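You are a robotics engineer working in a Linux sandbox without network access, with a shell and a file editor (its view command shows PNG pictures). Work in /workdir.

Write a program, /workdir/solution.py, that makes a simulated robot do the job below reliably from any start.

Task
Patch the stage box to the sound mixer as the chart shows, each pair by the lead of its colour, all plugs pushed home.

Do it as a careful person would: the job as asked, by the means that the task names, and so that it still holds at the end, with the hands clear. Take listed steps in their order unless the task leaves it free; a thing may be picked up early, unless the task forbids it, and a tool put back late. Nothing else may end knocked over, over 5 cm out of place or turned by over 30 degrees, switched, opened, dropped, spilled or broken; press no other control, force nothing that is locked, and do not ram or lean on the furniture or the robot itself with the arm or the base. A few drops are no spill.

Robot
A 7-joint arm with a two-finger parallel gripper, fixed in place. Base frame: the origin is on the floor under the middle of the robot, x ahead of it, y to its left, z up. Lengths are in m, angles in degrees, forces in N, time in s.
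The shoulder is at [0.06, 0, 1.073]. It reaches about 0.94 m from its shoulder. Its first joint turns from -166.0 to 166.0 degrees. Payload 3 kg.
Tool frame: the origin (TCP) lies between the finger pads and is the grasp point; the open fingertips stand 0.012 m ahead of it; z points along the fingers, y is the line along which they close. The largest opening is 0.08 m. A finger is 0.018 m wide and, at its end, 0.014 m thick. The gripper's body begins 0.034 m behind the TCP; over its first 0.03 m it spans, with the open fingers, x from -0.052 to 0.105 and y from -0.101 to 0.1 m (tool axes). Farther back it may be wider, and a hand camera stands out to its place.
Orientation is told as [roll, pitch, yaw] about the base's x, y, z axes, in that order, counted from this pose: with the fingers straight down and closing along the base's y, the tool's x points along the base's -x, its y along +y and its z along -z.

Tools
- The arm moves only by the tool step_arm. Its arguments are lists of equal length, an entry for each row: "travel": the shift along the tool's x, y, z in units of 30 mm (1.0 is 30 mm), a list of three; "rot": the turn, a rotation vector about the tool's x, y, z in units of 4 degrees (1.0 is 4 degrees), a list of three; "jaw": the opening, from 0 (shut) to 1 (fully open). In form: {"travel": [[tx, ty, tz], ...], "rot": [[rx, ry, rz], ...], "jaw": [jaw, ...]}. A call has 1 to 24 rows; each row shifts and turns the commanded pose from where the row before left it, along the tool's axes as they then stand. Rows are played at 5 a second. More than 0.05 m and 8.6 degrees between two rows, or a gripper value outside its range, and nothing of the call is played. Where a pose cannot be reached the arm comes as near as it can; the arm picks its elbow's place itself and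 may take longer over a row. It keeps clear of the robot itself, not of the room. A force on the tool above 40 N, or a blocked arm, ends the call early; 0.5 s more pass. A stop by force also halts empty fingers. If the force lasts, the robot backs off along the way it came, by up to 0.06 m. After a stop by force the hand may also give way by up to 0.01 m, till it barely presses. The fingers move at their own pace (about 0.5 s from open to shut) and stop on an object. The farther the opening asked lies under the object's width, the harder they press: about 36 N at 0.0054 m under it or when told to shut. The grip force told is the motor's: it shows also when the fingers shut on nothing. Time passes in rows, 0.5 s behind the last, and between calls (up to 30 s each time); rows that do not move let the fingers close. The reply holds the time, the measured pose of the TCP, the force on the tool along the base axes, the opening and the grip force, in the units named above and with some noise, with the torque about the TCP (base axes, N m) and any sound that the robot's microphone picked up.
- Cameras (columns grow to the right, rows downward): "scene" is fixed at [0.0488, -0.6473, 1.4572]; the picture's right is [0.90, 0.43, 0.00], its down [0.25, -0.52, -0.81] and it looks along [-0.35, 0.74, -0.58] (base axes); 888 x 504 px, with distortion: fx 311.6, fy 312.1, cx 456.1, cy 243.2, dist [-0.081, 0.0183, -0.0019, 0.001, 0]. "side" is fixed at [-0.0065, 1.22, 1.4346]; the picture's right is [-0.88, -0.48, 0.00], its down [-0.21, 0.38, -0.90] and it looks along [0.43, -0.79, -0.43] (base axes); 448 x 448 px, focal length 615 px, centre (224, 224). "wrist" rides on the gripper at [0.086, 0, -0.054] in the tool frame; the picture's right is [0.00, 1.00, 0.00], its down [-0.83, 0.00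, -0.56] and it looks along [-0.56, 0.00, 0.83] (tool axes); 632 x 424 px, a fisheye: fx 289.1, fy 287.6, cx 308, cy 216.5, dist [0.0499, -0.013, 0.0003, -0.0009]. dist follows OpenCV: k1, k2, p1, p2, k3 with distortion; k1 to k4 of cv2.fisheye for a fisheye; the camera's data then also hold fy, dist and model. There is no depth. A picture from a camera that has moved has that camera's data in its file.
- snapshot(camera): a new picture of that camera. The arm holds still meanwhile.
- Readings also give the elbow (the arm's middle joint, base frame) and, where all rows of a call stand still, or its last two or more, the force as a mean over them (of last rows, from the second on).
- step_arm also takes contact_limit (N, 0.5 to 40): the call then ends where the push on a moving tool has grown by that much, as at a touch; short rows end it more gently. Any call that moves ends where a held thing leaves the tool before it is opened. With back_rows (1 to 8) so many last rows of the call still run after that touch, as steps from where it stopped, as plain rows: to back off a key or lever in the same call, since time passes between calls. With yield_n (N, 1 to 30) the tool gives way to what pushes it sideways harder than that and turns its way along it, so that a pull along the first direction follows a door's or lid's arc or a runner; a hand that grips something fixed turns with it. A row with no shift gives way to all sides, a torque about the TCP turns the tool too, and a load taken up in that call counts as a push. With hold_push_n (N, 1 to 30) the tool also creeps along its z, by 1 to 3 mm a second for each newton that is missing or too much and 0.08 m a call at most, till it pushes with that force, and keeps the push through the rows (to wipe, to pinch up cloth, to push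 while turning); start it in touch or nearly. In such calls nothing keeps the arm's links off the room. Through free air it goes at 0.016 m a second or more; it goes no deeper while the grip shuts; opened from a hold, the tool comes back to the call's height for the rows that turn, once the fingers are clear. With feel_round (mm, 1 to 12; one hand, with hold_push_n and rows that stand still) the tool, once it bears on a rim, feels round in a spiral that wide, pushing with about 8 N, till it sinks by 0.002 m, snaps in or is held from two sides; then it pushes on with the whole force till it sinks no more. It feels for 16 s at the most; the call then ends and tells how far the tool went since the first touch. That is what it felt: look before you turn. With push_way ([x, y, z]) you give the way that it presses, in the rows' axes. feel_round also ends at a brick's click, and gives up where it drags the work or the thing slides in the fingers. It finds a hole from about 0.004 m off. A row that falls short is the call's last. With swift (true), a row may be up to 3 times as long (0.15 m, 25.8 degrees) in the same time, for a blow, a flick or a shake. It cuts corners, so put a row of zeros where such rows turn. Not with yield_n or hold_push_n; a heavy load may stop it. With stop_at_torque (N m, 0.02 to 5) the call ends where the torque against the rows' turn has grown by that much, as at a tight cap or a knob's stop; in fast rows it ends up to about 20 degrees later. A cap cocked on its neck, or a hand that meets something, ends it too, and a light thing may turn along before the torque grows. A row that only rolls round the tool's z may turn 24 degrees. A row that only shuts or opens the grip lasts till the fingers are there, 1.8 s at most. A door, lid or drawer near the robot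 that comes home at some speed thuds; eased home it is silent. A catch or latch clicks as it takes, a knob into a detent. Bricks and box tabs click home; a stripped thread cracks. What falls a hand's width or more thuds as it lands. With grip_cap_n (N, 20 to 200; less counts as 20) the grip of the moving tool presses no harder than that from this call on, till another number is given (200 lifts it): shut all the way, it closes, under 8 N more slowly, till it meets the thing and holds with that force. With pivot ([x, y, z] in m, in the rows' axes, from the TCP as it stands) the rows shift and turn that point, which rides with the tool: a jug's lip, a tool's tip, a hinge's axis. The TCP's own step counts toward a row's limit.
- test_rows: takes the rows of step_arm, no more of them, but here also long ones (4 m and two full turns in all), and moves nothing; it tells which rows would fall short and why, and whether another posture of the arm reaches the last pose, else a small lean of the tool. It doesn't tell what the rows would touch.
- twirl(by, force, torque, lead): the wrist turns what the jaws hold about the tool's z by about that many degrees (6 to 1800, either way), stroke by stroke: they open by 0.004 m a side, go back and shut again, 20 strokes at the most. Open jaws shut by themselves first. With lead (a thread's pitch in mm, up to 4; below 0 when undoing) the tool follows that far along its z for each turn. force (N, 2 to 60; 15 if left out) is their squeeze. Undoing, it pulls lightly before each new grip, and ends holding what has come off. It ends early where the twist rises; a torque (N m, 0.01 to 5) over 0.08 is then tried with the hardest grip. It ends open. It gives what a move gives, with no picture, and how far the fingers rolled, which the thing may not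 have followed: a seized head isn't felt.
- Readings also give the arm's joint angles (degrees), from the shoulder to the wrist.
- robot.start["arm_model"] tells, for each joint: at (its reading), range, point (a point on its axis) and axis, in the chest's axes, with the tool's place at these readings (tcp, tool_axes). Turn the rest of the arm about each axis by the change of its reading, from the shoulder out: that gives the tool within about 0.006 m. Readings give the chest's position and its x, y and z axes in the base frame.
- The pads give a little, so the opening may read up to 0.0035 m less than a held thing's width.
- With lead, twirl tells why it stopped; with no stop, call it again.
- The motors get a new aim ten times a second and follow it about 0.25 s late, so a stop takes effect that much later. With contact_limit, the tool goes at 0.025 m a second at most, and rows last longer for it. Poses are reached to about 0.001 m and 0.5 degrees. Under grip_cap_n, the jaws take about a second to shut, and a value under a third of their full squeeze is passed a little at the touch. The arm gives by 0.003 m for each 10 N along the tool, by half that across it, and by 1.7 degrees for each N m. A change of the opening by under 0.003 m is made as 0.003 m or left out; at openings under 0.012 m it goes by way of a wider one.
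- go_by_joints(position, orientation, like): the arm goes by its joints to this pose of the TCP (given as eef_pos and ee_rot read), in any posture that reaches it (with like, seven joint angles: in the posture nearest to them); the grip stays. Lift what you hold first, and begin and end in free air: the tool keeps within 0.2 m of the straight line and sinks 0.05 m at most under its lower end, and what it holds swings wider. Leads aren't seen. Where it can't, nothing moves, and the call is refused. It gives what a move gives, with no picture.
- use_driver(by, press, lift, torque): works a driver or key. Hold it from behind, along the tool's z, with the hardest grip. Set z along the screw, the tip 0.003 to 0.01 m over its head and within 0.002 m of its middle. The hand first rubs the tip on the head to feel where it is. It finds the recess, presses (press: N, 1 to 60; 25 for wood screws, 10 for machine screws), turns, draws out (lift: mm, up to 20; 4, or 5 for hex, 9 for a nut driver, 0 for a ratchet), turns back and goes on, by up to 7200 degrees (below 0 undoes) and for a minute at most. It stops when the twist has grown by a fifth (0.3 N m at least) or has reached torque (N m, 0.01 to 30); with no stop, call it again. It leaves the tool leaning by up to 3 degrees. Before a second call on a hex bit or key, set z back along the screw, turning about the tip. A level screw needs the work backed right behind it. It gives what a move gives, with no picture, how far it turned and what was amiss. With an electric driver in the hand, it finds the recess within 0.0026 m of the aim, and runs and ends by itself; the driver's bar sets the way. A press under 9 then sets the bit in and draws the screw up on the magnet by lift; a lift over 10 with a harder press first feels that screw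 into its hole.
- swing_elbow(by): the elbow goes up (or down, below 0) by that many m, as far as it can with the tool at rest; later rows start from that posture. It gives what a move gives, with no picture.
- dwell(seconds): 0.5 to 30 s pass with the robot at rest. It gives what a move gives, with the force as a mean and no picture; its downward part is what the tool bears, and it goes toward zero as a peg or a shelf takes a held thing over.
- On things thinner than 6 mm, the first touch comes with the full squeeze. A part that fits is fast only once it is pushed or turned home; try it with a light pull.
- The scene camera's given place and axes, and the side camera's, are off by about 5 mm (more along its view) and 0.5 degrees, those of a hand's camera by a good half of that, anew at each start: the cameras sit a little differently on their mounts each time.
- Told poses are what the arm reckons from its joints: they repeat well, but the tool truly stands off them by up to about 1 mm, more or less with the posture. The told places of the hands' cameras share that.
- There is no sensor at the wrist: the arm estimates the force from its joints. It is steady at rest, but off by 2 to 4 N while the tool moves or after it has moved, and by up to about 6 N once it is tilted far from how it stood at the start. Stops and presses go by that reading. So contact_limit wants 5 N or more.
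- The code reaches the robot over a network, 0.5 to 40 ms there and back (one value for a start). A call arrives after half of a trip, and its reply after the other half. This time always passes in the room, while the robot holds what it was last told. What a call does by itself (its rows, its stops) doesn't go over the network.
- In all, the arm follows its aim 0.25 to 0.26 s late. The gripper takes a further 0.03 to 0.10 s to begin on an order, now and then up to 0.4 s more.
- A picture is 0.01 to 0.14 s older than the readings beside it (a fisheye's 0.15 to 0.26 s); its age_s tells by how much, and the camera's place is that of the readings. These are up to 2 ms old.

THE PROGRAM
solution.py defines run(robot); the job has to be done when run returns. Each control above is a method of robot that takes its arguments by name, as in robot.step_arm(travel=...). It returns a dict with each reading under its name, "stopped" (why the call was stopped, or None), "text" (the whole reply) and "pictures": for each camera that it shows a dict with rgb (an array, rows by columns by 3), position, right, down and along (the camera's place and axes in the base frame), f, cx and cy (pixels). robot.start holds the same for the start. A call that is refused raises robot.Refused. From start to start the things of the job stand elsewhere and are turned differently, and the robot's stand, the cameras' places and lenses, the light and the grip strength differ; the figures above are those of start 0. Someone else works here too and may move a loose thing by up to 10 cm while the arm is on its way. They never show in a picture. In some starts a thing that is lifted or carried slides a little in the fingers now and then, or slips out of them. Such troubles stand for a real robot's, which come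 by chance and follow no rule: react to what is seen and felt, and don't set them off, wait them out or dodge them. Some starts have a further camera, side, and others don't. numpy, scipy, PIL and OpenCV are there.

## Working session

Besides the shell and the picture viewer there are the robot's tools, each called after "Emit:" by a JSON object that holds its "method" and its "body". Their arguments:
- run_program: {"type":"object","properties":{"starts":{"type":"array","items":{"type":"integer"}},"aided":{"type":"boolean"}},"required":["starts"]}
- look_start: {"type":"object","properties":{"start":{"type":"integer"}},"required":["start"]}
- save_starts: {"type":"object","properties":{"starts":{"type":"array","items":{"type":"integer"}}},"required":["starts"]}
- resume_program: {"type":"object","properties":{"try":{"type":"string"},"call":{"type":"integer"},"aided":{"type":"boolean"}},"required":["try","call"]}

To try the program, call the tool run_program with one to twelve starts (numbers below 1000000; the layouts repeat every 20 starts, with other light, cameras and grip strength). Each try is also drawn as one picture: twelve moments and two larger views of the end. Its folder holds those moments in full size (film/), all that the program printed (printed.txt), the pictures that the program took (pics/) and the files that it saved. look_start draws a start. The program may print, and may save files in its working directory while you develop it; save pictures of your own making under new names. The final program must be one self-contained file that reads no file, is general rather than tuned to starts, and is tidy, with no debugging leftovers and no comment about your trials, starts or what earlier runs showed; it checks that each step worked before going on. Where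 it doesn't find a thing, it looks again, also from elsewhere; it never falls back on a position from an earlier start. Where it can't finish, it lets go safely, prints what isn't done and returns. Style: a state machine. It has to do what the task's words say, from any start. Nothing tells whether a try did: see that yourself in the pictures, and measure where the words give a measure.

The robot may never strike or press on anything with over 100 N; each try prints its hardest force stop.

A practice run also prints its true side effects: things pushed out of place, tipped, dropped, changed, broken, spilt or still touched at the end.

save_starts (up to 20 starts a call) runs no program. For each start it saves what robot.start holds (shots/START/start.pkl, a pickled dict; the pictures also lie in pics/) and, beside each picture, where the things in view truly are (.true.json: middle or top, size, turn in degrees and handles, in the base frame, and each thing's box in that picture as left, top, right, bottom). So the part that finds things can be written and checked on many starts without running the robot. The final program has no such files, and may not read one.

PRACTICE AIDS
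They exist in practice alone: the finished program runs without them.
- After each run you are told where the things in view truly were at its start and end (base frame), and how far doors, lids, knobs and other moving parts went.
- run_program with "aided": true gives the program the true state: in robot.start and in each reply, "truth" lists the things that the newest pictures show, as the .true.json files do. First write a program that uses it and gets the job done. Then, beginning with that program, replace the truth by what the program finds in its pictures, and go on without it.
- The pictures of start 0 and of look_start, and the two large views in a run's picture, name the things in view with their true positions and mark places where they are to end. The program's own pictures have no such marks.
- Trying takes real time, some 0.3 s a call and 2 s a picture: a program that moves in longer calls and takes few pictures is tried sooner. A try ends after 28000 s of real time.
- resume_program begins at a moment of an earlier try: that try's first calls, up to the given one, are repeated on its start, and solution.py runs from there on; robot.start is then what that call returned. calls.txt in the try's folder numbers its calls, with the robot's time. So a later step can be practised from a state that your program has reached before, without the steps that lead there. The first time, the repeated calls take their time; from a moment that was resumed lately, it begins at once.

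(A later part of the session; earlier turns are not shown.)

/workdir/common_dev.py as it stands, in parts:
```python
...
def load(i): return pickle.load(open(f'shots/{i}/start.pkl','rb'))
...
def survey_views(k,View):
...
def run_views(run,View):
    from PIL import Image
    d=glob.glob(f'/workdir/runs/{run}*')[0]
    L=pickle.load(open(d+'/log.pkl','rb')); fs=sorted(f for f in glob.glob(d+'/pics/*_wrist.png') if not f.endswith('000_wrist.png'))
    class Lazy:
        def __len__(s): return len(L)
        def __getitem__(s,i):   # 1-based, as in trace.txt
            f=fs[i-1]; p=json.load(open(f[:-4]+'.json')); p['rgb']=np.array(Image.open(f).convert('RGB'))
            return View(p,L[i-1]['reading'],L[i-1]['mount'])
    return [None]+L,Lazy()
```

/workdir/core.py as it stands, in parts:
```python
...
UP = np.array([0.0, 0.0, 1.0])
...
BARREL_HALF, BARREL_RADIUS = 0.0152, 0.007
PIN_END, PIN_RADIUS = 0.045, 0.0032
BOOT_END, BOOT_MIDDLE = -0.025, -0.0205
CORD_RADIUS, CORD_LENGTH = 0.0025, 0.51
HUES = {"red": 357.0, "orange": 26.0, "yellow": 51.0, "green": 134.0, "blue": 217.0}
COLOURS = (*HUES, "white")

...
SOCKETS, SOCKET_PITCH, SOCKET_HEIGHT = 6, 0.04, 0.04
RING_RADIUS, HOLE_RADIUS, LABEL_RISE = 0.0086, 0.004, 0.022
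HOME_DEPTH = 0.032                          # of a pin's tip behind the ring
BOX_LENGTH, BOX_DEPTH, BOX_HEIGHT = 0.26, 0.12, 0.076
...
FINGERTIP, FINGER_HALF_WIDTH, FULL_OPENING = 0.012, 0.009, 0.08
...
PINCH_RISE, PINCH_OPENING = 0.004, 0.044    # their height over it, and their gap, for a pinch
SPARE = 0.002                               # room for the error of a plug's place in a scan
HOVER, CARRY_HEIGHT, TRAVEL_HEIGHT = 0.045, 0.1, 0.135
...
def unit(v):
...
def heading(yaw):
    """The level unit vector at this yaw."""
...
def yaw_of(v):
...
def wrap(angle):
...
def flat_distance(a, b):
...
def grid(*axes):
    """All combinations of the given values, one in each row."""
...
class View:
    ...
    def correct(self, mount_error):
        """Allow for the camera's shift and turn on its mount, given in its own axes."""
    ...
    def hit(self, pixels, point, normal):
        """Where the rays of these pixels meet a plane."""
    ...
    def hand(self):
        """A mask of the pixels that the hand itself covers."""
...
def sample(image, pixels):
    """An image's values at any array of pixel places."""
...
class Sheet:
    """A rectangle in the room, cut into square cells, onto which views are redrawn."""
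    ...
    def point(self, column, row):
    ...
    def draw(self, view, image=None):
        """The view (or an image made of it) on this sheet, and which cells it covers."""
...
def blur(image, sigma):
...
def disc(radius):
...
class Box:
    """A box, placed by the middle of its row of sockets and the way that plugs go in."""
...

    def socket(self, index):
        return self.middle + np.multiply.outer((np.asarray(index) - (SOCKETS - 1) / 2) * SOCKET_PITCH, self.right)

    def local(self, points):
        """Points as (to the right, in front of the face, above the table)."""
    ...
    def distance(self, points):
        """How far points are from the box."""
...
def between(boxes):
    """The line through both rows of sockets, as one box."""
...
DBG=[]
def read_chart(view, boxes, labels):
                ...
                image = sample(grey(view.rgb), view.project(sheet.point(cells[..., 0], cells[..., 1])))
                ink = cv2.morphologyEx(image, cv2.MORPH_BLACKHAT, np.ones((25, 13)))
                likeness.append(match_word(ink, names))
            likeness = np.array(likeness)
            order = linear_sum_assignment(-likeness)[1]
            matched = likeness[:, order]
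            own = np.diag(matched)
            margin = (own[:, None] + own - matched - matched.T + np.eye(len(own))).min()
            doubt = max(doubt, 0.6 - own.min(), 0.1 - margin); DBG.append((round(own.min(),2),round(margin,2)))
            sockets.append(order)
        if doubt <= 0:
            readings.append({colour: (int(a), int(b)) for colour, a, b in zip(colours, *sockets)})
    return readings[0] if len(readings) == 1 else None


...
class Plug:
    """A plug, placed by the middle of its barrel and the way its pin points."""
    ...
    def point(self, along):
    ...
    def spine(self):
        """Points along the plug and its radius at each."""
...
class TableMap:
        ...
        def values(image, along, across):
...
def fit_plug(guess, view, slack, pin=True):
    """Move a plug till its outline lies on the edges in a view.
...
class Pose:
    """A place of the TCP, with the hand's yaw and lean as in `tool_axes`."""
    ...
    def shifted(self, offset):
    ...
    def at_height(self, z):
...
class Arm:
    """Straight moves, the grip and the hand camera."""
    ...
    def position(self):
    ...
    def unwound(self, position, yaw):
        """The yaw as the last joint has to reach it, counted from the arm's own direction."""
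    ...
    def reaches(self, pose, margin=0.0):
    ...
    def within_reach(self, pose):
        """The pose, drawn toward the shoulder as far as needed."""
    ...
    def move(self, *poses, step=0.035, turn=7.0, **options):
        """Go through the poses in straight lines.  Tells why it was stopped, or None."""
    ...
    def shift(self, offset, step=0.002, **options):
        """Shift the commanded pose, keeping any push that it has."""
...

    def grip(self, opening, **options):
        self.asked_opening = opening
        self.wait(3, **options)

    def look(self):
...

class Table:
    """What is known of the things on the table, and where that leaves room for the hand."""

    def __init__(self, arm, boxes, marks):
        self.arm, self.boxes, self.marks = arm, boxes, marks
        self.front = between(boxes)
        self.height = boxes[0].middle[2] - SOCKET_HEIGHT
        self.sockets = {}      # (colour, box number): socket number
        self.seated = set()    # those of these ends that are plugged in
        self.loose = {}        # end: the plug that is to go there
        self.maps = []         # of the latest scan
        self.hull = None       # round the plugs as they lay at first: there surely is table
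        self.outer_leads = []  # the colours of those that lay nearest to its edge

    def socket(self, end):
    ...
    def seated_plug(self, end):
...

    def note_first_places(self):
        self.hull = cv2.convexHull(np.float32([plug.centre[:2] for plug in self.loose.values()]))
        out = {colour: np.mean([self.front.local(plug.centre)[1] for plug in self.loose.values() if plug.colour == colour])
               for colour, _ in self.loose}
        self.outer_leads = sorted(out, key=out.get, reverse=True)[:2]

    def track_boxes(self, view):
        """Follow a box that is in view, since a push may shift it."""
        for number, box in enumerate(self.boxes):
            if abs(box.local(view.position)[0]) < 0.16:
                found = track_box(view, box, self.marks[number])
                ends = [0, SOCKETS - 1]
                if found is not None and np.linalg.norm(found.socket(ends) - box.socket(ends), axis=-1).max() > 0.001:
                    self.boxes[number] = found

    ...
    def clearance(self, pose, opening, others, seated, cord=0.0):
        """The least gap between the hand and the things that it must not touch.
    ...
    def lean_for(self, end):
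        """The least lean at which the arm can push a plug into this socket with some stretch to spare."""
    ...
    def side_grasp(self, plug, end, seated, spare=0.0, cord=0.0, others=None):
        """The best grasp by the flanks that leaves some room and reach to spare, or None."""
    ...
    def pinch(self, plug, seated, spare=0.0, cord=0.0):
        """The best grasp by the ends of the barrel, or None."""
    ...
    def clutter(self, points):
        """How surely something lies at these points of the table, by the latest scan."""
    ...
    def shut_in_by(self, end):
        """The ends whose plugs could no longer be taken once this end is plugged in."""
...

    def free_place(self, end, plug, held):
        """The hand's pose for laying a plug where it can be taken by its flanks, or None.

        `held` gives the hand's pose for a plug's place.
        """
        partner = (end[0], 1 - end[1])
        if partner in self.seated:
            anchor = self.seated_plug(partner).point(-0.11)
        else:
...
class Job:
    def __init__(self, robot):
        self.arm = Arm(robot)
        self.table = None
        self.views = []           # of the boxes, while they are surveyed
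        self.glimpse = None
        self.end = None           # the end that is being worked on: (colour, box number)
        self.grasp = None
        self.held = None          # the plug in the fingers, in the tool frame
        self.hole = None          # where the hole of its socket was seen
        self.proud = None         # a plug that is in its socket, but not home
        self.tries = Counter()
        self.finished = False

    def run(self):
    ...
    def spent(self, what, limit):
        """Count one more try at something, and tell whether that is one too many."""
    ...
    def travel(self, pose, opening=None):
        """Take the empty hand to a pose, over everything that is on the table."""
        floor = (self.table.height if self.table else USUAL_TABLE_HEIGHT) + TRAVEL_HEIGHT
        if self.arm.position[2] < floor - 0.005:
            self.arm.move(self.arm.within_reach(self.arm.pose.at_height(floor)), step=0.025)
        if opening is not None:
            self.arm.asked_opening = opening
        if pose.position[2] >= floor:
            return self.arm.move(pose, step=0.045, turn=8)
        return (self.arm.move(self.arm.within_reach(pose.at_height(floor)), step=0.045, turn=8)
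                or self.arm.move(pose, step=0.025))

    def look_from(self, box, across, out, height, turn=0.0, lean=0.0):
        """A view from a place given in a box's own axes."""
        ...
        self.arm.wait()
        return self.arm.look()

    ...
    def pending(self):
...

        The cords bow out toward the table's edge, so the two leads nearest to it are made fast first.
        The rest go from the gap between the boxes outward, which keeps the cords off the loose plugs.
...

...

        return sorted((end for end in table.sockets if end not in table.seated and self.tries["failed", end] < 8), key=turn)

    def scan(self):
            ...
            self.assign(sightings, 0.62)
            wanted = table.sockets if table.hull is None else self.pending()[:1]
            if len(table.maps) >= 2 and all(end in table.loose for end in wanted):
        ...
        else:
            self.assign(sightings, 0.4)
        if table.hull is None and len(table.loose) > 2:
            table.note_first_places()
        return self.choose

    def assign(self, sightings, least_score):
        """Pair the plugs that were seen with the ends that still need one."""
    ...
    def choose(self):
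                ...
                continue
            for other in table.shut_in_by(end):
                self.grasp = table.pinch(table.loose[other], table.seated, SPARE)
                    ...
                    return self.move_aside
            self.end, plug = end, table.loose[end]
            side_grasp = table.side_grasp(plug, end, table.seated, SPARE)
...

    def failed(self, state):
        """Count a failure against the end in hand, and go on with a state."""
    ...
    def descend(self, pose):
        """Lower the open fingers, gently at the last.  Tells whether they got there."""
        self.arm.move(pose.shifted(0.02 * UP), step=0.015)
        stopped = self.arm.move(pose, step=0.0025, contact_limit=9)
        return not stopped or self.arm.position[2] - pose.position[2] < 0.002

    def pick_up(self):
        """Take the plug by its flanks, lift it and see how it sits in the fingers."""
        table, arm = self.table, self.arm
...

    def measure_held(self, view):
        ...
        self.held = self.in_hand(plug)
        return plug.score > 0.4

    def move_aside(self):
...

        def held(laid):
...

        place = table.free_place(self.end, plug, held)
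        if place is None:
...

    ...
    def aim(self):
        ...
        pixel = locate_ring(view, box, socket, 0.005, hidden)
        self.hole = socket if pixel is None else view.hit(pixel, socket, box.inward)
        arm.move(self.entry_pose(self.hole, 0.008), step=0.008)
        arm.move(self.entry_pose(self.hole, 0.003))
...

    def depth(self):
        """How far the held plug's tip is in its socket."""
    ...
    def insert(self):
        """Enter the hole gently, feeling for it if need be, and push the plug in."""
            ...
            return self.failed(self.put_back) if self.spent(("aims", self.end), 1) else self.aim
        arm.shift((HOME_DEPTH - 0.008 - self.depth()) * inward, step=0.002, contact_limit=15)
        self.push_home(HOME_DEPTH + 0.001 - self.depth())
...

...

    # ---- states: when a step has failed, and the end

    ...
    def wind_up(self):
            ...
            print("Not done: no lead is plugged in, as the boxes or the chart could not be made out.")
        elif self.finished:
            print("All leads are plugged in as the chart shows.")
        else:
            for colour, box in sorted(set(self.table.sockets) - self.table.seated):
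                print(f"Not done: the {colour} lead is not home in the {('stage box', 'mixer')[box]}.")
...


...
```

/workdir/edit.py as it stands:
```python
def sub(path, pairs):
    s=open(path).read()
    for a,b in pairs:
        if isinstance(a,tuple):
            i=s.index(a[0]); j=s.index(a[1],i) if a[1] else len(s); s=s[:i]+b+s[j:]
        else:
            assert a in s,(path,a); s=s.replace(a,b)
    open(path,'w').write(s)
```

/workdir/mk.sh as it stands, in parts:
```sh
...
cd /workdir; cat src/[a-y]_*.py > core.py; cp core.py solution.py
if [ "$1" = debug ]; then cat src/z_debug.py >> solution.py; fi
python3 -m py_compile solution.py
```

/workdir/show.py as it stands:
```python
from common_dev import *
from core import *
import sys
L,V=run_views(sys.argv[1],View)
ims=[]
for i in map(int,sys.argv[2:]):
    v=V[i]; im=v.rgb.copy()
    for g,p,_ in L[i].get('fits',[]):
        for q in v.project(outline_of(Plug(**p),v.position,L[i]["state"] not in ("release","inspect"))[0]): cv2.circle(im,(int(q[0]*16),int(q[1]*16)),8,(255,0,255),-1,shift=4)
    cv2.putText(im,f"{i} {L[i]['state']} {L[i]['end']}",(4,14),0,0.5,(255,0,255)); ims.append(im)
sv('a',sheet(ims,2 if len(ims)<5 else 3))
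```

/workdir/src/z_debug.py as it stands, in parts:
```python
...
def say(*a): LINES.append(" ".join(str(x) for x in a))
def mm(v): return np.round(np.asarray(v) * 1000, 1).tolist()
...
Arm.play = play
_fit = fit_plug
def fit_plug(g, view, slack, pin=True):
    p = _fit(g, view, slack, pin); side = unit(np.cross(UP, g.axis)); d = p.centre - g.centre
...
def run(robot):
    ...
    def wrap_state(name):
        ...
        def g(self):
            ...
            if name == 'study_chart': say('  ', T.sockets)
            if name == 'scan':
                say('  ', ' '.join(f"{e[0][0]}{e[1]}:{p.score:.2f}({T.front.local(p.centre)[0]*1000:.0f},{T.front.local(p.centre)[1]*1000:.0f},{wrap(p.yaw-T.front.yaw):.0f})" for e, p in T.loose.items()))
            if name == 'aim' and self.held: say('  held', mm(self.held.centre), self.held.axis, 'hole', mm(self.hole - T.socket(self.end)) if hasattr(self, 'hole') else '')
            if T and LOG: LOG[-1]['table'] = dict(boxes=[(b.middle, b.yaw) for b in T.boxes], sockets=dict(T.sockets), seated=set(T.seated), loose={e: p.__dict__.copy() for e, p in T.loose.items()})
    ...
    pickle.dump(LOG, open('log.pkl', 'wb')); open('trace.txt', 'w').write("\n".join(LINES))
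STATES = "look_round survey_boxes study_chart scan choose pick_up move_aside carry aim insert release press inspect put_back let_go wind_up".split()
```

View /workdir/view/a.png

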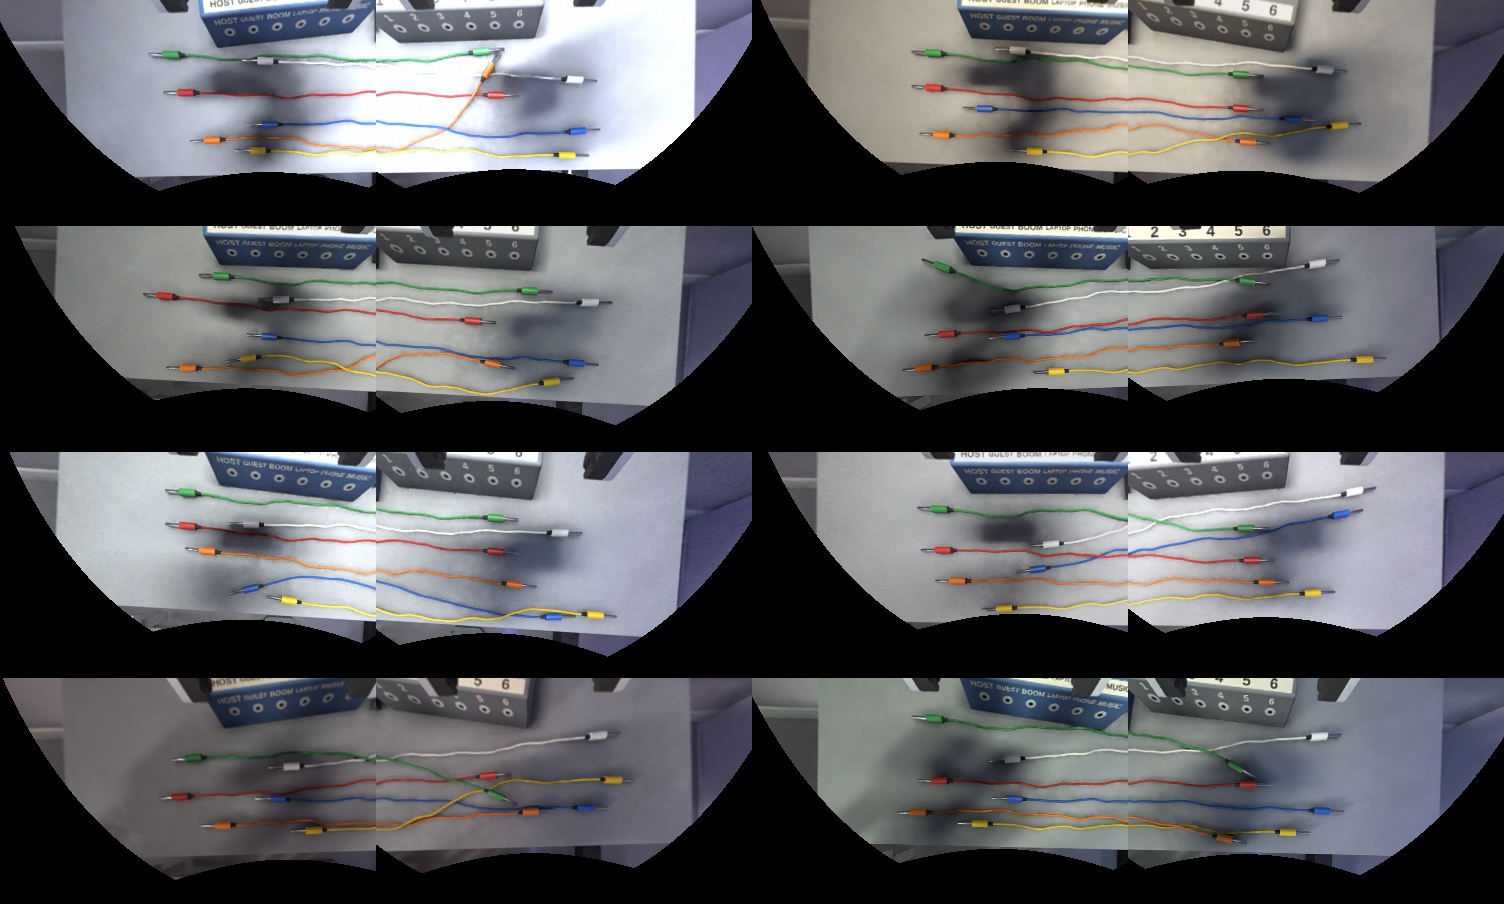

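```bash
cd /workdir && cat > t15.py <<'E'
from common_dev import *
from core import *
import sys
for run in sys.argv[1:]:
    d=glob.glob(f'runs/{run}*')[0]; L=[None]+pickle.load(open(d+'/log.pkl','rb'))
    T=None; out=[]
    for i in range(1,len(L)):
        l=L[i]; T=l.get('table',T)
        if l['state'] in('release',) and l['truth']:
            e=l['end']; box=Box(*T['boxes'][e[1]]); s=box.socket(T['sockets'][e])
            c=[np.array(t['centre']) for t in l['truth'] if t['name']==e[0]+' plug']
            c=[p for p in c if np.linalg.norm(p-s)<0.04]
            if c:
                tip=(c[0]-s)@box.inward+0.035
                f=l.get('fits'); g=(Box(*T['boxes'][e[1]]).socket(T['sockets'][e])+(HOME_DEPTH-PIN_END)*box.inward-f[-1][1]['centre'])@box.inward
                out.append(f"{e[0][0]}{e[1]} true{tip*1000:.1f} seen{32-g*1000:.1f}")
    print(run,' | '.join(out))
E
python t15.py 010_start0 010_start3 008_start3; grep -E "push from|gap " runs/010_start3/trace.txt | cut -c1-200
```

```text
010_start0 y1 true29.0 seen29.1 | b0 true30.2 seen30.1 | r1 true30.4 seen29.8 | w0 true30.4 seen30.0 | w1 true29.7 seen30.7 | g1 true12.1 seen32.0 | g1 true15.1 seen20.3 | g1 true30.1 seen31.1 | y0 true29.7 seen29.3 | b1 true30.5 seen30.4
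010_start3 y1 true29.9 seen29.9 | r1 true29.9 seen30.7 | w0 true30.0 seen30.6 | w1 true30.5 seen30.9 | b0 true29.9 seen30.3 | g0 true30.4 seen30.3 | g1 true29.8 seen30.6 | b1 true30.5 seen30.8 | r0 true29.6 seen31.6
008_start3 w0 true31.3 seen33.1 | r1 true27.8 seen30.3 | b0 true25.9 seen28.5 | w1 true24.1 seen24.9 | g1 true29.0 seen32.1 | b1 true27.5 seen29.8 | r0 true27.2 seen30.2 | g0 true24.7 seen27.2
  push from 20.3 way 12.7: 1.7/12 2.5/11 3.8/13 5.2/11 6.5/10 7.4/10 8.5/10* 9.6/11 grip 27.2
  gap ('yellow', 1) 2.1 heard=snap
  push from 20.3 way 12.7: 0.0/4 0.1/8 0.1/10 1.9/11 2.5/12 4.4/12 5.0/12 7.2/12 7.5/13 9.5/10* 9.9/11 grip 27.4
  gap ('orange', 0) 2.0 heard=snap
  push from 26.2 way 6.8: 0.0/-6 0.1/-2 0.1/3 0.4/8 1.3/8 2.5/10 3.0/10* 4.6/12 grip 27.4
  gap ('red', 1) 1.3 heard=snap
  push from 22.7 way 10.3: 0.4/10 2.2/8 3.8/10 4.0/11 5.5/10 7.5/9* 7.5/10 grip 27.0
  gap ('white', 0) 1.4 heard=snap
  push from 19.3 way 13.7: -0.1/-2 -0.1/3 -0.1/8 0.2/12 0.6/15 1.3/15 1.8/18 3.8/16 4.2/16 5.7/17 6.9/18 8.1/18 9.7/17 10.1/17 11.5/17 12.8/16* 14.1/18 grip 26.7
  gap ('white', 1) 1.1 heard=snap
  push from 21.1 way 11.9: -0.1/1 0.0/6 0.2/11 1.1/11 2.2/11 3.8/11 4.7/10 5.9/11 7.2/9 8.4/10* 9.3/11 grip 26.7
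  gap ('blue', 0) 1.7 heard=snap
  push from 20.4 way 12.6: 0.7/12 2.0/13 2.9/13 3.5/14 5.3/14 6.1/14 7.3/14 8.6/13* 9.4/16 grip 27.3
  gap ('green', 0) 1.7 heard=snap
  push from 21.1 way 11.9: 0.5/13 2.1/11 3.7/10 4.5/9 5.7/10 6.9/9 8.2/10 9.5/10* 10.0/11 grip 26.7
  gap ('green', 1) 1.4 heard=snap
  push from 21.0 way 12.0: 0.4/9 2.5/9 3.2/10 5.2/9 5.9/9 7.1/9 8.0/10 9.1/9* 10.0/10 grip 27.0
  gap ('blue', 1) 1.2 heard=snap
  push from 19.0 way 14.0: -0.1/-2 -0.1/2 -0.1/6 -0.1/12 1.0/12 1.4/16 2.4/21 2.6/21 3.9/21 5.9/18 7.2/18 8.8/17 9.9/18 11.2/18 12.5/18 13.6/19 14.8/19* grip 27.1
  gap ('red', 0) 0.4 heard=snap
  push from 20.6 way 12.4: 1.6/10 2.7/10 3.6/10 5.4/8 6.4/8 7.2/10 8.2/9 9.1/10 10.5/11* 11.0/14 grip 26.8
  gap ('orange', 1) 0.3 heard=snap
  gap ('red', 0) 1.2 heard=snap
  gap ('green', 0) 1.5 heard=snap
  gap ('orange', 0) 2.3 heard=snap
  gap ('white', 0) 2.0 heard=snap
  gap ('blue', 0) 1.5 heard=snap
  gap ('red', 1) 1.5 heard=snap
  gap ('yellow', 1) 2.0 heard=snap
  gap ('white', 1) 1.0 heard=snap
  gap ('blue', 1) 0.9 heard=snap
  gap ('orange', 1) 0.6 heard=snap
  gap ('green', 1) 1.2 heard=snap
```

```bash
cd /workdir && awk '/^pick_up \(.green., 1\)/{p=1} p{print; n++} n>32{exit}' runs/010_start0/trace.txt | cut -c1-230; awk '/^pick_up \(.orange., 1\)/{p=1} p{print; n++} n>8{exit}' runs/010_start0/trace.txt | cut -c1-230; python show.py 010_start0 87 88 123 124
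```

```text
pick_up ('green', 1) call396 t487
  pic 85
  fit green d[-1.8, -0.3, -0.4] yaw3.3 slope-0.4 z0.7468 s0.90
  fit green d[-2.2, -0.3, -0.0] yaw3.2 slope-0.0 z0.7472 s0.90
  call401 t496 {'contact_limit': 9} F[2.5, -0.1, 3.2] op0.0273 rot[-0.6, -3.6, -92.5] heard=None stop=None SHORT
  call402 t497 {'grip_cap_n': 200} F[2.3, -0.1, 3.1] op0.0119 rot[-0.6, -3.6, -92.5] heard=None stop=None 
  pic 86
  fit green d[-0.3, 0.6, 0.1] yaw0.2 slope0.3 z0.8268 s0.94
carry ('green', 1) call404 t499
aim ('green', 1) call406 t505
  pic 87
  fit green d[0.3, -0.1, -0.0] yaw0.2 slope0.8 z0.7798 s0.94
  held [-0.4, 0.5, 13.6] [-0.9987  0.0064  0.0509] hole [0.0, -0.2, -0.0]
insert ('green', 1) call409 t508
  call411 t513 {'contact_limit': 15} F[2.8, -1.4, 6.3] op0.0 rot[-0.1, -2.9, 0.5] heard=None stop=stopped in row 5: the force on the tool passed its limit at 40 N (the readings are from after the stop); the commanded pose is now t
  push from 15.3 way 17.7: -0.2/-2 1.0/-2 2.7/-2 4.0/-1 4.9/-1 5.8/-1 6.8/-1 8.6/-0 9.1/0 10.6/-0 11.2/-1 13.7/-0 14.3/-0 15.1/1 17.1/0 17.6/1 19.7/1 grip 26.2
release ('green', 1) call428 t525
  pic 88
  fit green d[4.0, 0.6, 0.3] yaw-0.6 slope0.2 z0.7805 s0.69
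  gap ('green', 1) -0.0 heard=
press ('green', 1) call431 t528
  push from 0.0 way 5.0: 1.4/6 2.5/6 3.5/6 4.4/8 4.4/12 5.3/12 grip 20.3
release ('green', 1) call442 t540
  pic 89
  fit green d[-7.7, 0.8, -0.2] yaw0.2 slope-0.1 z0.7800 s0.74
  gap ('green', 1) 11.7 heard=
press ('green', 1) call445 t543
  push from 0.0 way 16.7: 0.2/10 0.3/13 0.3/16 2.9/14 3.0/17 5.7/12 5.8/15 7.3/14 7.9/15 9.8/14 11.3/15 12.9/15* 13.0/18 grip 2.5
release ('green', 1) call463 t559
  pic 90
  fit green d[3.1, 0.6, -0.4] yaw0.1 slope-0.3 z0.7798 s0.90
  gap ('green', 1) 0.9 heard=snap
scan  call466 t563
pick_up ('orange', 1) call637 t788
  pic 123
  fit orange d[-2.2, -0.1, -0.2] yaw6.1 slope-5.6 z0.7470 s0.90
  fit orange d[-2.2, -0.1, -0.0] yaw5.6 slope-0.0 z0.7472 s0.87
  call642 t796 {'contact_limit': 9} F[4.1, -1.0, 2.0] op0.0273 rot[-0.4, -3.3, -107.2] heard=None stop=None SHORT
  call643 t797 {'grip_cap_n': 200} F[4.1, -0.9, 2.0] op0.0 rot[-0.4, -3.3, -107.2] heard=None stop=None 
let_go ('orange', 1) call643 t797
scan  call645 t800
  pic 124
```

View /workdir/view/a.png

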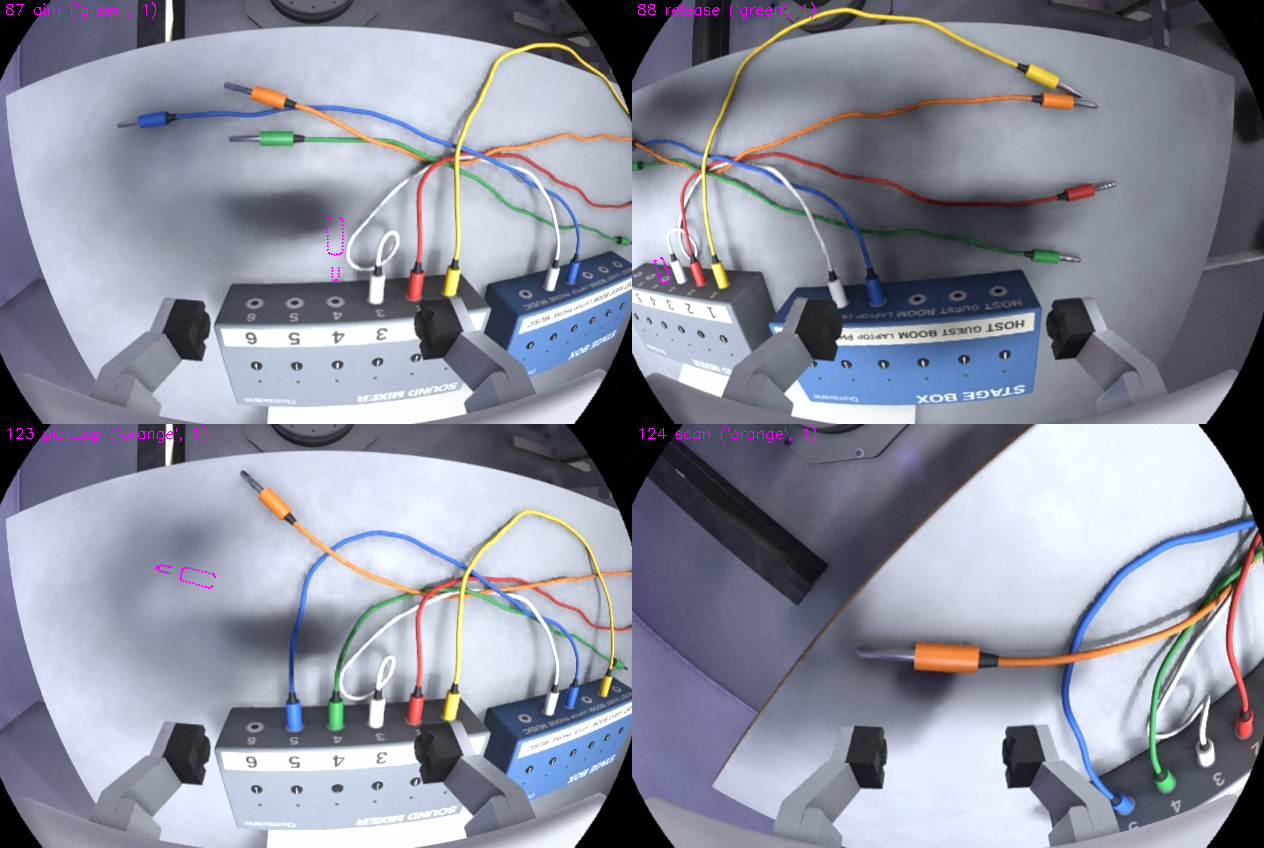

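```bash
cd /workdir && ls runs/010_start0/pics | tail -4; python - <<'E'
from edit import sub
sub('common_dev.py',[("fs=sorted(f for f in glob.glob(d+'/pics/*_wrist.png') if not f.endswith('000_wrist.png'))","fs=sorted((f for f in glob.glob(d+'/pics/*_wrist.png') if not f.endswith('/000_wrist.png')),key=lambda f:int(os.path.basename(f).split('_')[0]))")])
E
python show.py 010_start0 72 74 85 87 88 89; cat > t16.py <<'E'
from common_dev import *
from core import *
def find_edge(views, front, height, beyond):
    sheet = Sheet(np.array([*(front.middle - (beyond + 0.05) * front.inward)[:2], height]), front.right, -front.inward, 0.9, 0.34, 0.002)
    across = np.linspace(-0.44, 0.44, 111)
    lines = grid(beyond + np.arange(0, 0.15, 0.002), np.radians(np.arange(-15, 15.1, 0.25)))
    out = lines[:, :1] + np.tan(lines[:, 1:]) * across
    cells = sheet.cells(front.middle + np.multiply.outer(across, front.right) - np.multiply.outer(out, front.inward))
    total = count = 0
    for view in views:
        image, covered = sheet.draw(view, cv2.medianBlur(view.rgb, 3))
        image = np.log(cv2.medianBlur(image.astype(np.uint8), 9).astype(np.float32) + 25)
        step = np.linalg.norm(cv2.Sobel(image, cv2.CV_32F, 0, 1) - cv2.Sobel(blur(image, 3), cv2.CV_32F, 0, 1), axis=-1)
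        seen = sample(cv2.erode(covered.astype(np.float32), disc(5)), cells)
        total += (np.tanh(sample(step, cells) / 0.3) * seen).sum(1)
        count += seen.sum(1)
    score = total / (count + 20)
    o=np.argsort(-score); b=o[0]
    second=[k for k in o if np.abs(out[k]-out[b]).mean()>0.02][0]
    return lines[b],score[b],lines[second],score[second]
if __name__=='__main__':
  CAL=pickle.load(open('cal.pkl','rb'))
  for k in sorted(CAL):
    L,V=survey_views(k,View); boxes,e=CAL[k]; fr=between(boxes)
    for v in V.values(): v.correct(e)
    l,s,l2,s2=find_edge([V[6],V[8]],fr,0.74,0.2)
    print(k,f"out {l[0]:.3f} yaw {fr.yaw-np.degrees(l[1]):.1f} s {s:.2f} | 2nd {l2[0]:.3f} {s2:.2f}")
E
python t16.py
```

```text
995_wrist.json
995_wrist.png
998_wrist.json
998_wrist.png
0 out 0.254 yaw 0.1 s 0.76 | 2nd 0.264 0.53
1 out 0.250 yaw 44.9 s 0.71 | 2nd 0.214 0.49
2 out 0.244 yaw 45.3 s 0.83 | 2nd 0.246 0.54
3 out 0.246 yaw 45.2 s 0.82 | 2nd 0.242 0.51
4 out 0.236 yaw 45.2 s 0.65 | 2nd 0.248 0.51
5 out 0.252 yaw 45.2 s 0.82 | 2nd 0.248 0.55
6 out 0.252 yaw 44.8 s 0.80 | 2nd 0.254 0.68
7 out 0.262 yaw 45.0 s 0.74 | 2nd 0.234 0.50
8 out 0.254 yaw 45.3 s 0.53 | 2nd 0.218 0.45
9 out 0.266 yaw 45.1 s 0.76 | 2nd 0.202 0.48
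10 out 0.248 yaw 45.2 s 0.83 | 2nd 0.248 0.49
13 out 0.260 yaw 45.2 s 0.82 | 2nd 0.206 0.53
14 out 0.222 yaw 45.6 s 0.41 | 2nd 0.236 0.31
15 out 0.246 yaw 44.9 s 0.75 | 2nd 0.256 0.57
17 out 0.256 yaw 45.1 s 0.76 | 2nd 0.212 0.53
18 out 0.246 yaw 44.8 s 0.80 | 2nd 0.246 0.50
19 out 0.254 yaw 45.1 s 0.76 | 2nd 0.250 0.47
```

View /workdir/view/a.png

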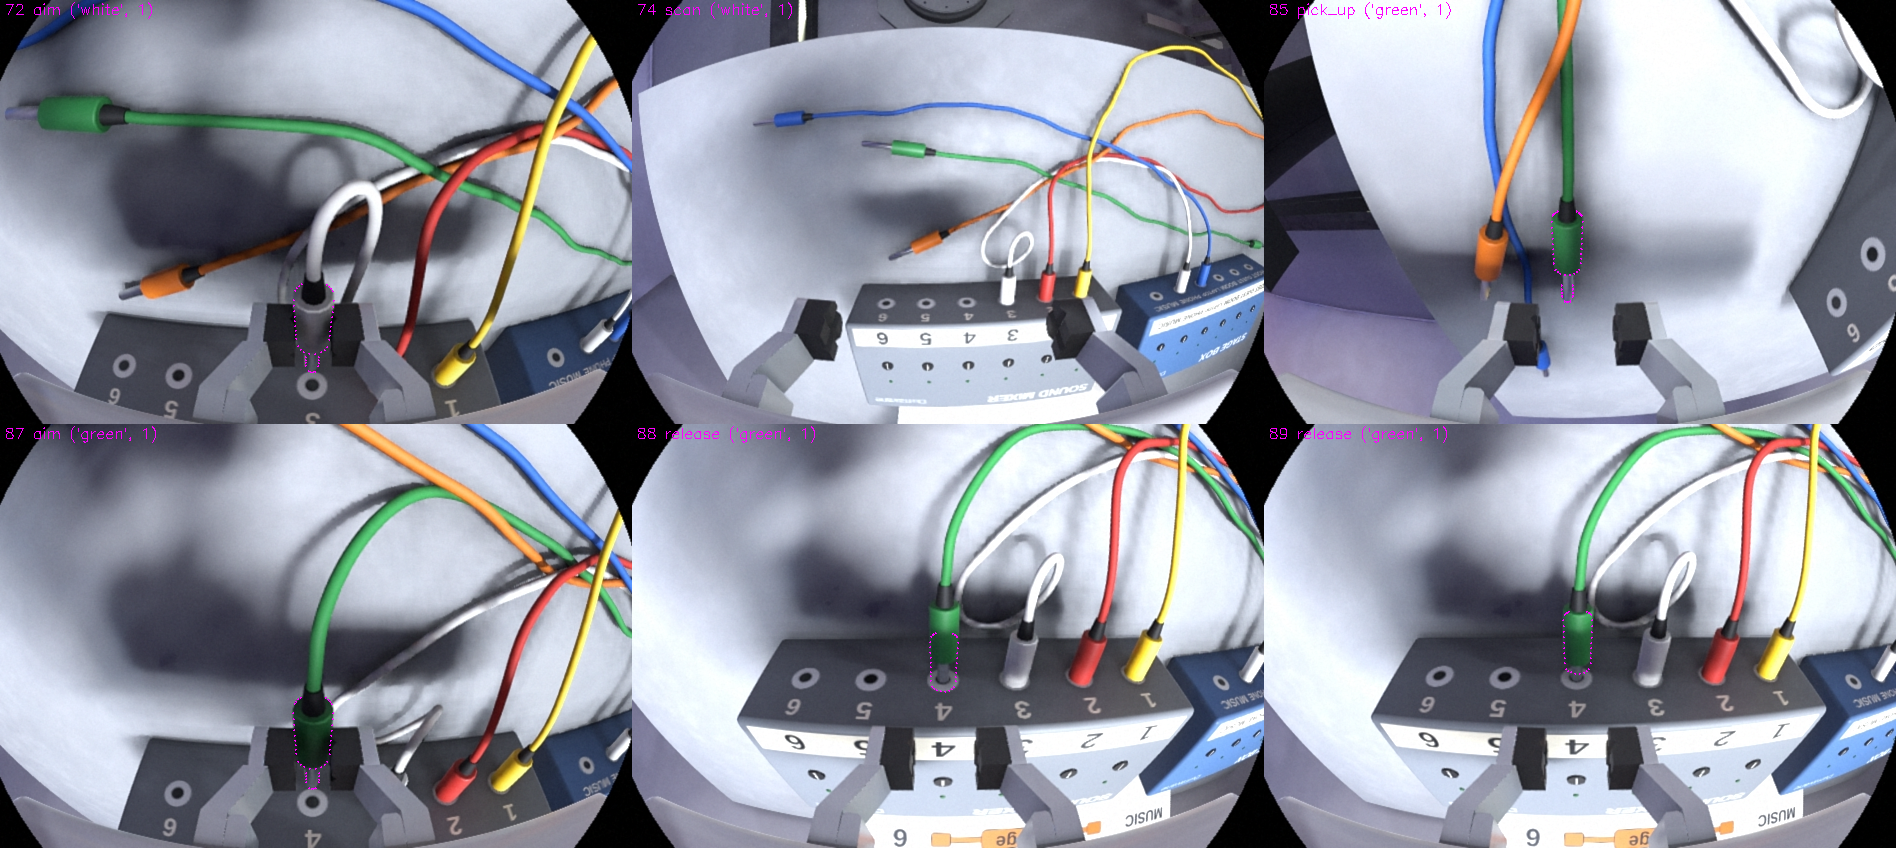

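```bash
cd /workdir && cat > /tmp/e.py <<'E'
import sys; sys.path.insert(0,'/workdir')
from edit import sub
sub('src/a_head.py',[("HOME_DEPTH = 0.032                          # of a pin's tip behind the ring","HOME_DEPTH, HOME_TOLERANCE = 0.0305, 0.0015  # of a pin's tip behind the ring"),
("CORD_RADIUS, CORD_LENGTH = 0.0025, 0.51\n","CORD_RADIUS, CORD_LENGTH = 0.0025, 0.51\nCORD_BEND, EASY_SPAN = 0.11, 0.45           # a seated plug's cord bends so far back, and then spans this\n")])
sub('src/c_chart.py',[("0.1 - margin); DBG.append((round(own.min(),2),round(margin,2)))","0.06 - margin)"),("DBG=[]\n","")])
sub('src/e_arm.py',[('''    def grip(self, opening, **options):''','''    def is_at(self, pose):
        return np.linalg.norm(self.position - pose.position) < 0.0025 and abs(wrap(self.pose.yaw - pose.yaw)) < 3

    def is_twisted(self):
        """Whether the elbow or the forearm has drifted to where the joints would run into their limits."""
        joints = self.reading["joint angles"]
        return abs(joints[2]) > 40 or abs(joints[4]) > 100

    def untwist(self):
        """Bring the elbow back over the line from the shoulder to the hand."""
        like = [yaw_of(self.position - self.shoulder), 15, 0, self.reading["joint angles"][3], 0, 50,
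                -self.unwound(self.position, self.pose.yaw)]
        self.reading = self.robot.go_by_joints(position=self.position.tolist(), orientation=self.reading["ee_rot"],
                                               like=[float(angle) for angle in like])

    def grip(self, opening, **options):''')])
sub('src/f_room.py',[('''class Table:
''','''def partner_of(end):
    return end[0], 1 - end[1]


def find_edge(views, front, beyond):
    """The table's front edge, as a box's face: the straightest step of colour, at least so far from `front`."""
    centre = front.middle - (beyond + 0.05) * front.inward - SOCKET_HEIGHT * UP
    sheet = Sheet(centre, front.right, -front.inward, 0.9, 0.34, 0.002)
    lines = [Box(front.middle - out * front.inward, front.yaw + turn)
             for out, turn in grid(beyond + np.arange(0, 0.15, 0.002), np.arange(-15, 15.1, 0.25))]
    cells = sheet.cells([line.middle + np.outer(np.linspace(-0.44, 0.44, 111), line.right) for line in lines])
    support = length = 0
    for view in views:
        image, covered = sheet.draw(view)
        image = np.log(cv2.medianBlur(image.astype(np.uint8), 9).astype(np.float32) + 25)
        step = np.linalg.norm(cv2.Sobel(image - blur(image, 3), cv2.CV_32F, 0, 1), axis=-1)
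        seen = sample(cv2.erode(covered.astype(np.float32), disc(5)), cells)
        support += (np.tanh(sample(step, cells) / 0.3) * seen).sum(1)
        length += seen.sum(1)
    return lines[np.argmax(support / (length + 20))]


class Table:
'''),
(("        self.hull = None","\n    def socket(self"),"        self.edge = None       # the table's front edge\n"),
(("    def note_first_places","    def track_boxes"),'''    def from_edge(self, point):
        return -self.edge.local(point)[..., 1]

    def slack(self, end):
        """How much cord is left over, and would shove the lead's other plug along, once this end is plugged in."""
        other = self.loose.get(partner_of(end))
        return 0.0 if other is None else EASY_SPAN - flat_distance(self.seated_plug(end).point(-CORD_BEND), other.centre)

'''),
(("    def free_place(",None),'''    def free_place(self, end, plug, held, draw_out):
        """The hand's pose for laying a plug where it can be taken by its flanks, or None.

        `held` gives the hand's pose for a plug's place.  With `draw_out` the place is as far from the
        socket of the lead's other end as the cord will span; else the cord stays as taut as it is.
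        """
        partner = partner_of(end)
        bend = self.seated_plug(partner).point(-CORD_BEND)
        if partner in self.seated:
            source = bend
        else:
            source = self.loose[partner].centre if partner in self.loose else plug.point(-CORD_LENGTH)
        anchor, span = (bend, EASY_SPAN) if draw_out else (source, flat_distance(plug.centre, source))
        swing = 0.5 * np.clip(wrap(plug.yaw - yaw_of(plug.centre - source)), -60, 60)
        others = self.others(plug)
        centres = np.array([other.centre for other in others if other.colour != plug.colour] + [UP * 9])
        places = []
        for across, out in grid(np.arange(-0.24, 0.241, 0.015), np.arange(-0.15, 0.21, 0.005)):
            centre = plug.centre + across * self.edge.right - out * self.edge.inward
            centre[2] = self.height + BARREL_RADIUS
            from_boxes, from_edge = min(box.distance(centre) for box in self.boxes), self.from_edge(centre)
            if (not 0.025 < from_edge < 0.2 or from_boxes < 0.09 or abs(self.front.local(centre)[0]) > 0.43
                    or flat_distance(centre, anchor) > max(span, EASY_SPAN) + 0.04):
                continue
            laid = Plug(plug.colour, centre, heading(yaw_of(centre - source) + swing))
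            under = self.clutter(laid.point(np.linspace(BOOT_END, PIN_END, 15))).mean()
            beside = self.clutter(centre + grid([-0.008, 0, 0.008], np.linspace(-0.016, 0.016, 11))
                                  @ [laid.axis, np.cross(UP, laid.axis)]).mean()
            gap = min([np.linalg.norm(laid.spine()[0][:, None] - other.spine()[0], axis=-1).min() for other in others
                       if flat_distance(other.centre, centre) < 0.12] + [0.04])
            cord = centre + np.outer(np.arange(0.03, 0.2, 0.01), unit((source - centre) * [1, 1, 0]))
            cord_gap = min(np.linalg.norm(cord[:, None] - centres, axis=-1).min(), 0.03)
            places.append((0.7 * flat_distance(centre, plug.centre) + (1 + draw_out) * abs(flat_distance(centre, anchor) - span)
                           + 0.15 * under + 0.1 * beside + 4 * (0.04 - gap) + 4 * (0.03 - cord_gap)
                           + 2 * max(0.15 - from_boxes, 0) + 2 * max(0.065 - from_edge, 0), laid))
        for _, laid in sorted(places, key=lambda place: place[0])[:200]:
            pose = held(laid)
            turned = [Plug(laid.colour, laid.centre, heading(laid.yaw + turn)) for turn in (0, -15, 15)]
            if (self.arm.reaches(pose) and self.clearance(pose, PINCH_OPENING, others, self.seated) > 0.002
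                    and all(self.side_grasp(each, end, self.seated, SPARE, 0.0, others) for each in turned)):
                return pose
        return None


''')])
sub('src/g_job.py',[
("        self.proud = None         # a plug that is in its socket, but not home\n        self.tries = Counter()\n        self.finished = False\n",
 "        self.draw_out = False     # whether a plug is moved aside so as to take up its cord's slack\n        self.proud = None         # how far a plug in its socket is from home\n        self.snapped = set()      # the ends that were heard to snap in\n        self.home = set()         # the ends that were home when last seen\n        self.tries = Counter()\n"),
(("        if pose.position[2] >= floor:","    def look_from"),'''        over = self.arm.within_reach(pose.at_height(max(floor, pose.position[2])))
        stopped = self.arm.move(over, step=0.045, turn=8)
        if not stopped and self.arm.is_twisted() and abs(pose.lean) < 25:
            self.arm.move(self.arm.within_reach(over.at_height(floor + 0.12)), step=0.045)
            self.arm.untwist()
            stopped = self.arm.move(over, step=0.045)
        return stopped or (self.arm.move(pose, step=0.025) if pose.position[2] < floor else None)

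'''),
(("        The cords bow out toward","        return sorted((end for end in table.sockets"),'''        They go from the gap between the boxes outward, so that no plug is carried across a seated cord.
        Of two that are as far from the gap, the one nearer to the table's edge is made fast first.
        """
        table = self.table

        def turn(end):
            from_gap = np.argsort(np.argsort([flat_distance(table.boxes[end[1]].socket(index), table.front.middle)
                                              for index in range(SOCKETS)]))[table.sockets[end]]
            from_edge = table.from_edge(table.loose[end].centre) if end in table.loose else 0.0
            return self.tries["failed", end] // 2, from_gap, from_edge

'''),
("table.sockets if table.hull is None else","table.sockets if table.edge is None else"),
(("            self.assign(sightings, 0.4)","        return self.choose"),'''            self.assign(sightings, 0.5)
        if table.edge is None:
            outermost = max([table.front.local(plug.centre)[1] for plug in table.loose.values()] + [0.15])
            table.edge = find_edge([table_map.view for table_map in table.maps], table.front, outermost - 0.04)
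'''),
(("            for other in table.shut_in_by(end):","            self.end, plug = end"),'''            to_move = [(partner_of(end), True)] if table.slack(end) > 0.08 else []
            for other, self.draw_out in to_move + [(other, False) for other in table.shut_in_by(end)]:
                self.grasp = table.pinch(table.loose[other], table.seated, SPARE)
                if self.grasp is not None and not self.spent(("clearings", other, self.draw_out), 2):
                    self.end = other
                    return self.move_aside
            self.draw_out = False
'''),
(("        stopped = self.arm.move(pose, step=0.0025, contact_limit=9)","\n    def pick_up"),'''        self.arm.move(pose, step=0.0025, contact_limit=9)
        return self.arm.is_at(pose)
'''),
("        return plug.score > 0.4\n","        return plug.score > 0.4 and self.held.centre[2] < FINGERTIP\n"),
("place = table.free_place(self.end, plug, held)","place = table.free_place(self.end, plug, held, self.draw_out)"),
('''        self.hole = socket if pixel is None else view.hit(pixel, socket, box.inward)
''','''        if pixel is None and self.tries["failed", self.end] == 0:
            return self.failed(self.put_back)
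        self.hole = socket if pixel is None else view.hit(pixel, socket, box.inward)
'''),
(("        arm.shift((HOME_DEPTH - 0.008","    # ---- states: when a step has failed"),'''        arm.shift((HOME_DEPTH - 0.007 - self.depth()) * inward, step=0.002, contact_limit=15)
        self.push_home(HOME_DEPTH + 0.003 - self.depth())
        return self.release

    def push_home(self, way):
        """Push on by small steps and stop soon after the snap, lest the box be shoved along."""
        arm, inward = self.arm, self.table.boxes[self.end[1]].inward
        start, steps_after_snap = arm.position, 0
        for _ in range(24):
            steps_after_snap += "snap" in arm.heard
            if (arm.opening < 0.006 or arm.shift(0.0012 * inward) or steps_after_snap == 3
                    or (arm.position - start) @ inward > way or -inward @ arm.reading["wrist_force"] > 32):
                break
        if "snap" in arm.heard:
            self.snapped.add(self.end)

    def release(self):
        """Open the fingers and draw them up."""
        self.arm.grip(0.022)
        self.held = None
        self.arm.move(self.arm.pose.shifted(0.025 * UP), step=0.015)
        return self.check

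    def gap(self, end, view):
        """How far a plug in its socket is from home, or None if it isn't seen there."""
        home = self.table.seated_plug(end)
        slack = np.array([0.003, 0.0007, 0.0005, 1.0, 0.5])
        plug = max((fit_plug(Plug(end[0], home.point(-proud), home.axis), view, slack, pin=False)
                    for proud in (0.003, 0.018)), key=lambda plug: plug.score)
        return float((home.centre - plug.centre) @ home.axis) if plug.score > 0.6 else None

    def reach_over(self, pose):
        """Take the hand to a pose over the sockets, directly if it is near."""
        if flat_distance(self.arm.position, pose.position) > 0.06:
            self.travel(pose, 0.022)
        else:
            self.arm.move(pose, step=0.015)

    def check(self):
        """See from above whether the plug is home."""
        arm, table, end = self.arm, self.table, self.end
        over = table.seated_plug(end).point(-0.01) + 0.065 * UP
        self.reach_over(arm.within_reach(Pose(over, table.boxes[end[1]].yaw, table.lean_for(end))))
        self.proud = self.gap(end, arm.look())
        self.home.discard(end)
        if self.proud is None:
            table.seated.discard(end)
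            self.snapped.discard(end)
            return self.failed(self.scan)
        table.seated.add(end)
        pressed = self.tries["presses", end] > 0
        if self.proud < HOME_TOLERANCE * (1 + pressed * (end in self.snapped)) and (pressed or end in self.snapped):
            self.home.add(end)
            return self.scan
        return self.scan if self.spent(("presses", end), 4) else self.press

    def press(self):
        """Push a plug home by the back of its barrel, with the fingers nearly shut round its boot."""
        arm, table = self.arm, self.table
        home, lead_in = table.seated_plug(self.end), 0.004
        behind = home.point(-self.proud - BARREL_HALF - lead_in - FINGER_HALF_WIDTH)
        pose = Pose(behind + (FINGERTIP - 0.007) * UP, home.yaw, table.lean_for(self.end))
        if self.descend(pose):
            arm.grip(0.0095)
            arm.heard = ""
            arm.shift((lead_in - 0.001) * home.axis)
            self.push_home(max(self.proud, 0) + 0.004)
            arm.shift(-0.008 * home.axis, step=0.004)
        return self.release

    def inspect(self):
        """Look at every socket once more, as one lead may have tugged at another."""
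        table = self.table
        for number, box in enumerate(table.boxes):
            table.track_boxes(self.look_from(box, 0, 0.1, 0.2, lean=-15))
            for half in (-1, 1):
                view = self.look_from(table.boxes[number], 0.06 * half, 0.025, TRAVEL_HEIGHT, lean=4)
                for end in sorted(table.seated):
                    if end[1] == number and (table.sockets[end] - (SOCKETS - 1) / 2) * half > 0:
                        gap = self.gap(end, view)
                        if (gap is None or gap > HOME_TOLERANCE) and not self.spent(("doubts", end), 1):
                            self.end = end
                            return self.check
        return self.wind_up

'''),
("        elif self.finished:","        elif len(self.home) == len(self.table.sockets):"),
("set(self.table.sockets) - self.table.seated):","set(self.table.sockets) - self.home):"),
])
sub('src/z_debug.py',[("insert release press","insert release check press"),
("            if name == 'scan':\n","            if name == 'scan':\n                if T.edge is not None and not hasattr(T,'said'): T.said = say('   edge', mm(T.front.local(T.edge.middle)[1]), T.edge.yaw)\n"),
("""short.append(f"{name[:2]}{self.end[0][0]}{self.end[1]}\"""","""short.append(f"{'dr' if name == 'move_aside' and self.draw_out else name[:2] if name != 'pick_up' else ''}{self.end[0][0]}{self.end[1]}\""""),
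("_fit = fit_plug\n","""_unt = Arm.untwist
def untwist(self):
    a = self.reading['joint angles']; t = self.reading['t']; _unt(self); say('  untwist', a, self.reading['joint angles'], round(self.reading['t'] - t, 1), self.reading['stopped'])
Arm.untwist = untwist
_free = Table.free_place
def free_place(self, end, plug, held, d):
    p = _free(self, end, plug, held, d); say('  place', d, None if p is None else (mm(self.front.local(p.position)[:2]), round(wrap(p.yaw - self.front.yaw)), p.lean)); return p
Table.free_place = free_place
_fit = fit_plug
""")])
sub('t15.py',[("('release',)","('release','check')"),("f[-1][1]['centre']","max(f,key=lambda x:x[1]['score'])[1]['centre']"),("32-g*1000","(HOME_DEPTH-g)*1000")])
sub('show.py',[('("release","inspect")','("release","check","inspect")')])
E
python /tmp/e.py; sed -i 's/from_edge = table.from_edge(table.loose\[end\].centre) if end in table.loose else 0.0/from_edge = table.from_edge(table.loose[end].centre) if table.edge and end in table.loose else 0.0/' src/g_job.py; ./mk.sh debug; python -c "import solution"; python -m pyflakes core.py 2>&1 | head
```

```text
python3.13: No module named pyflakes
```

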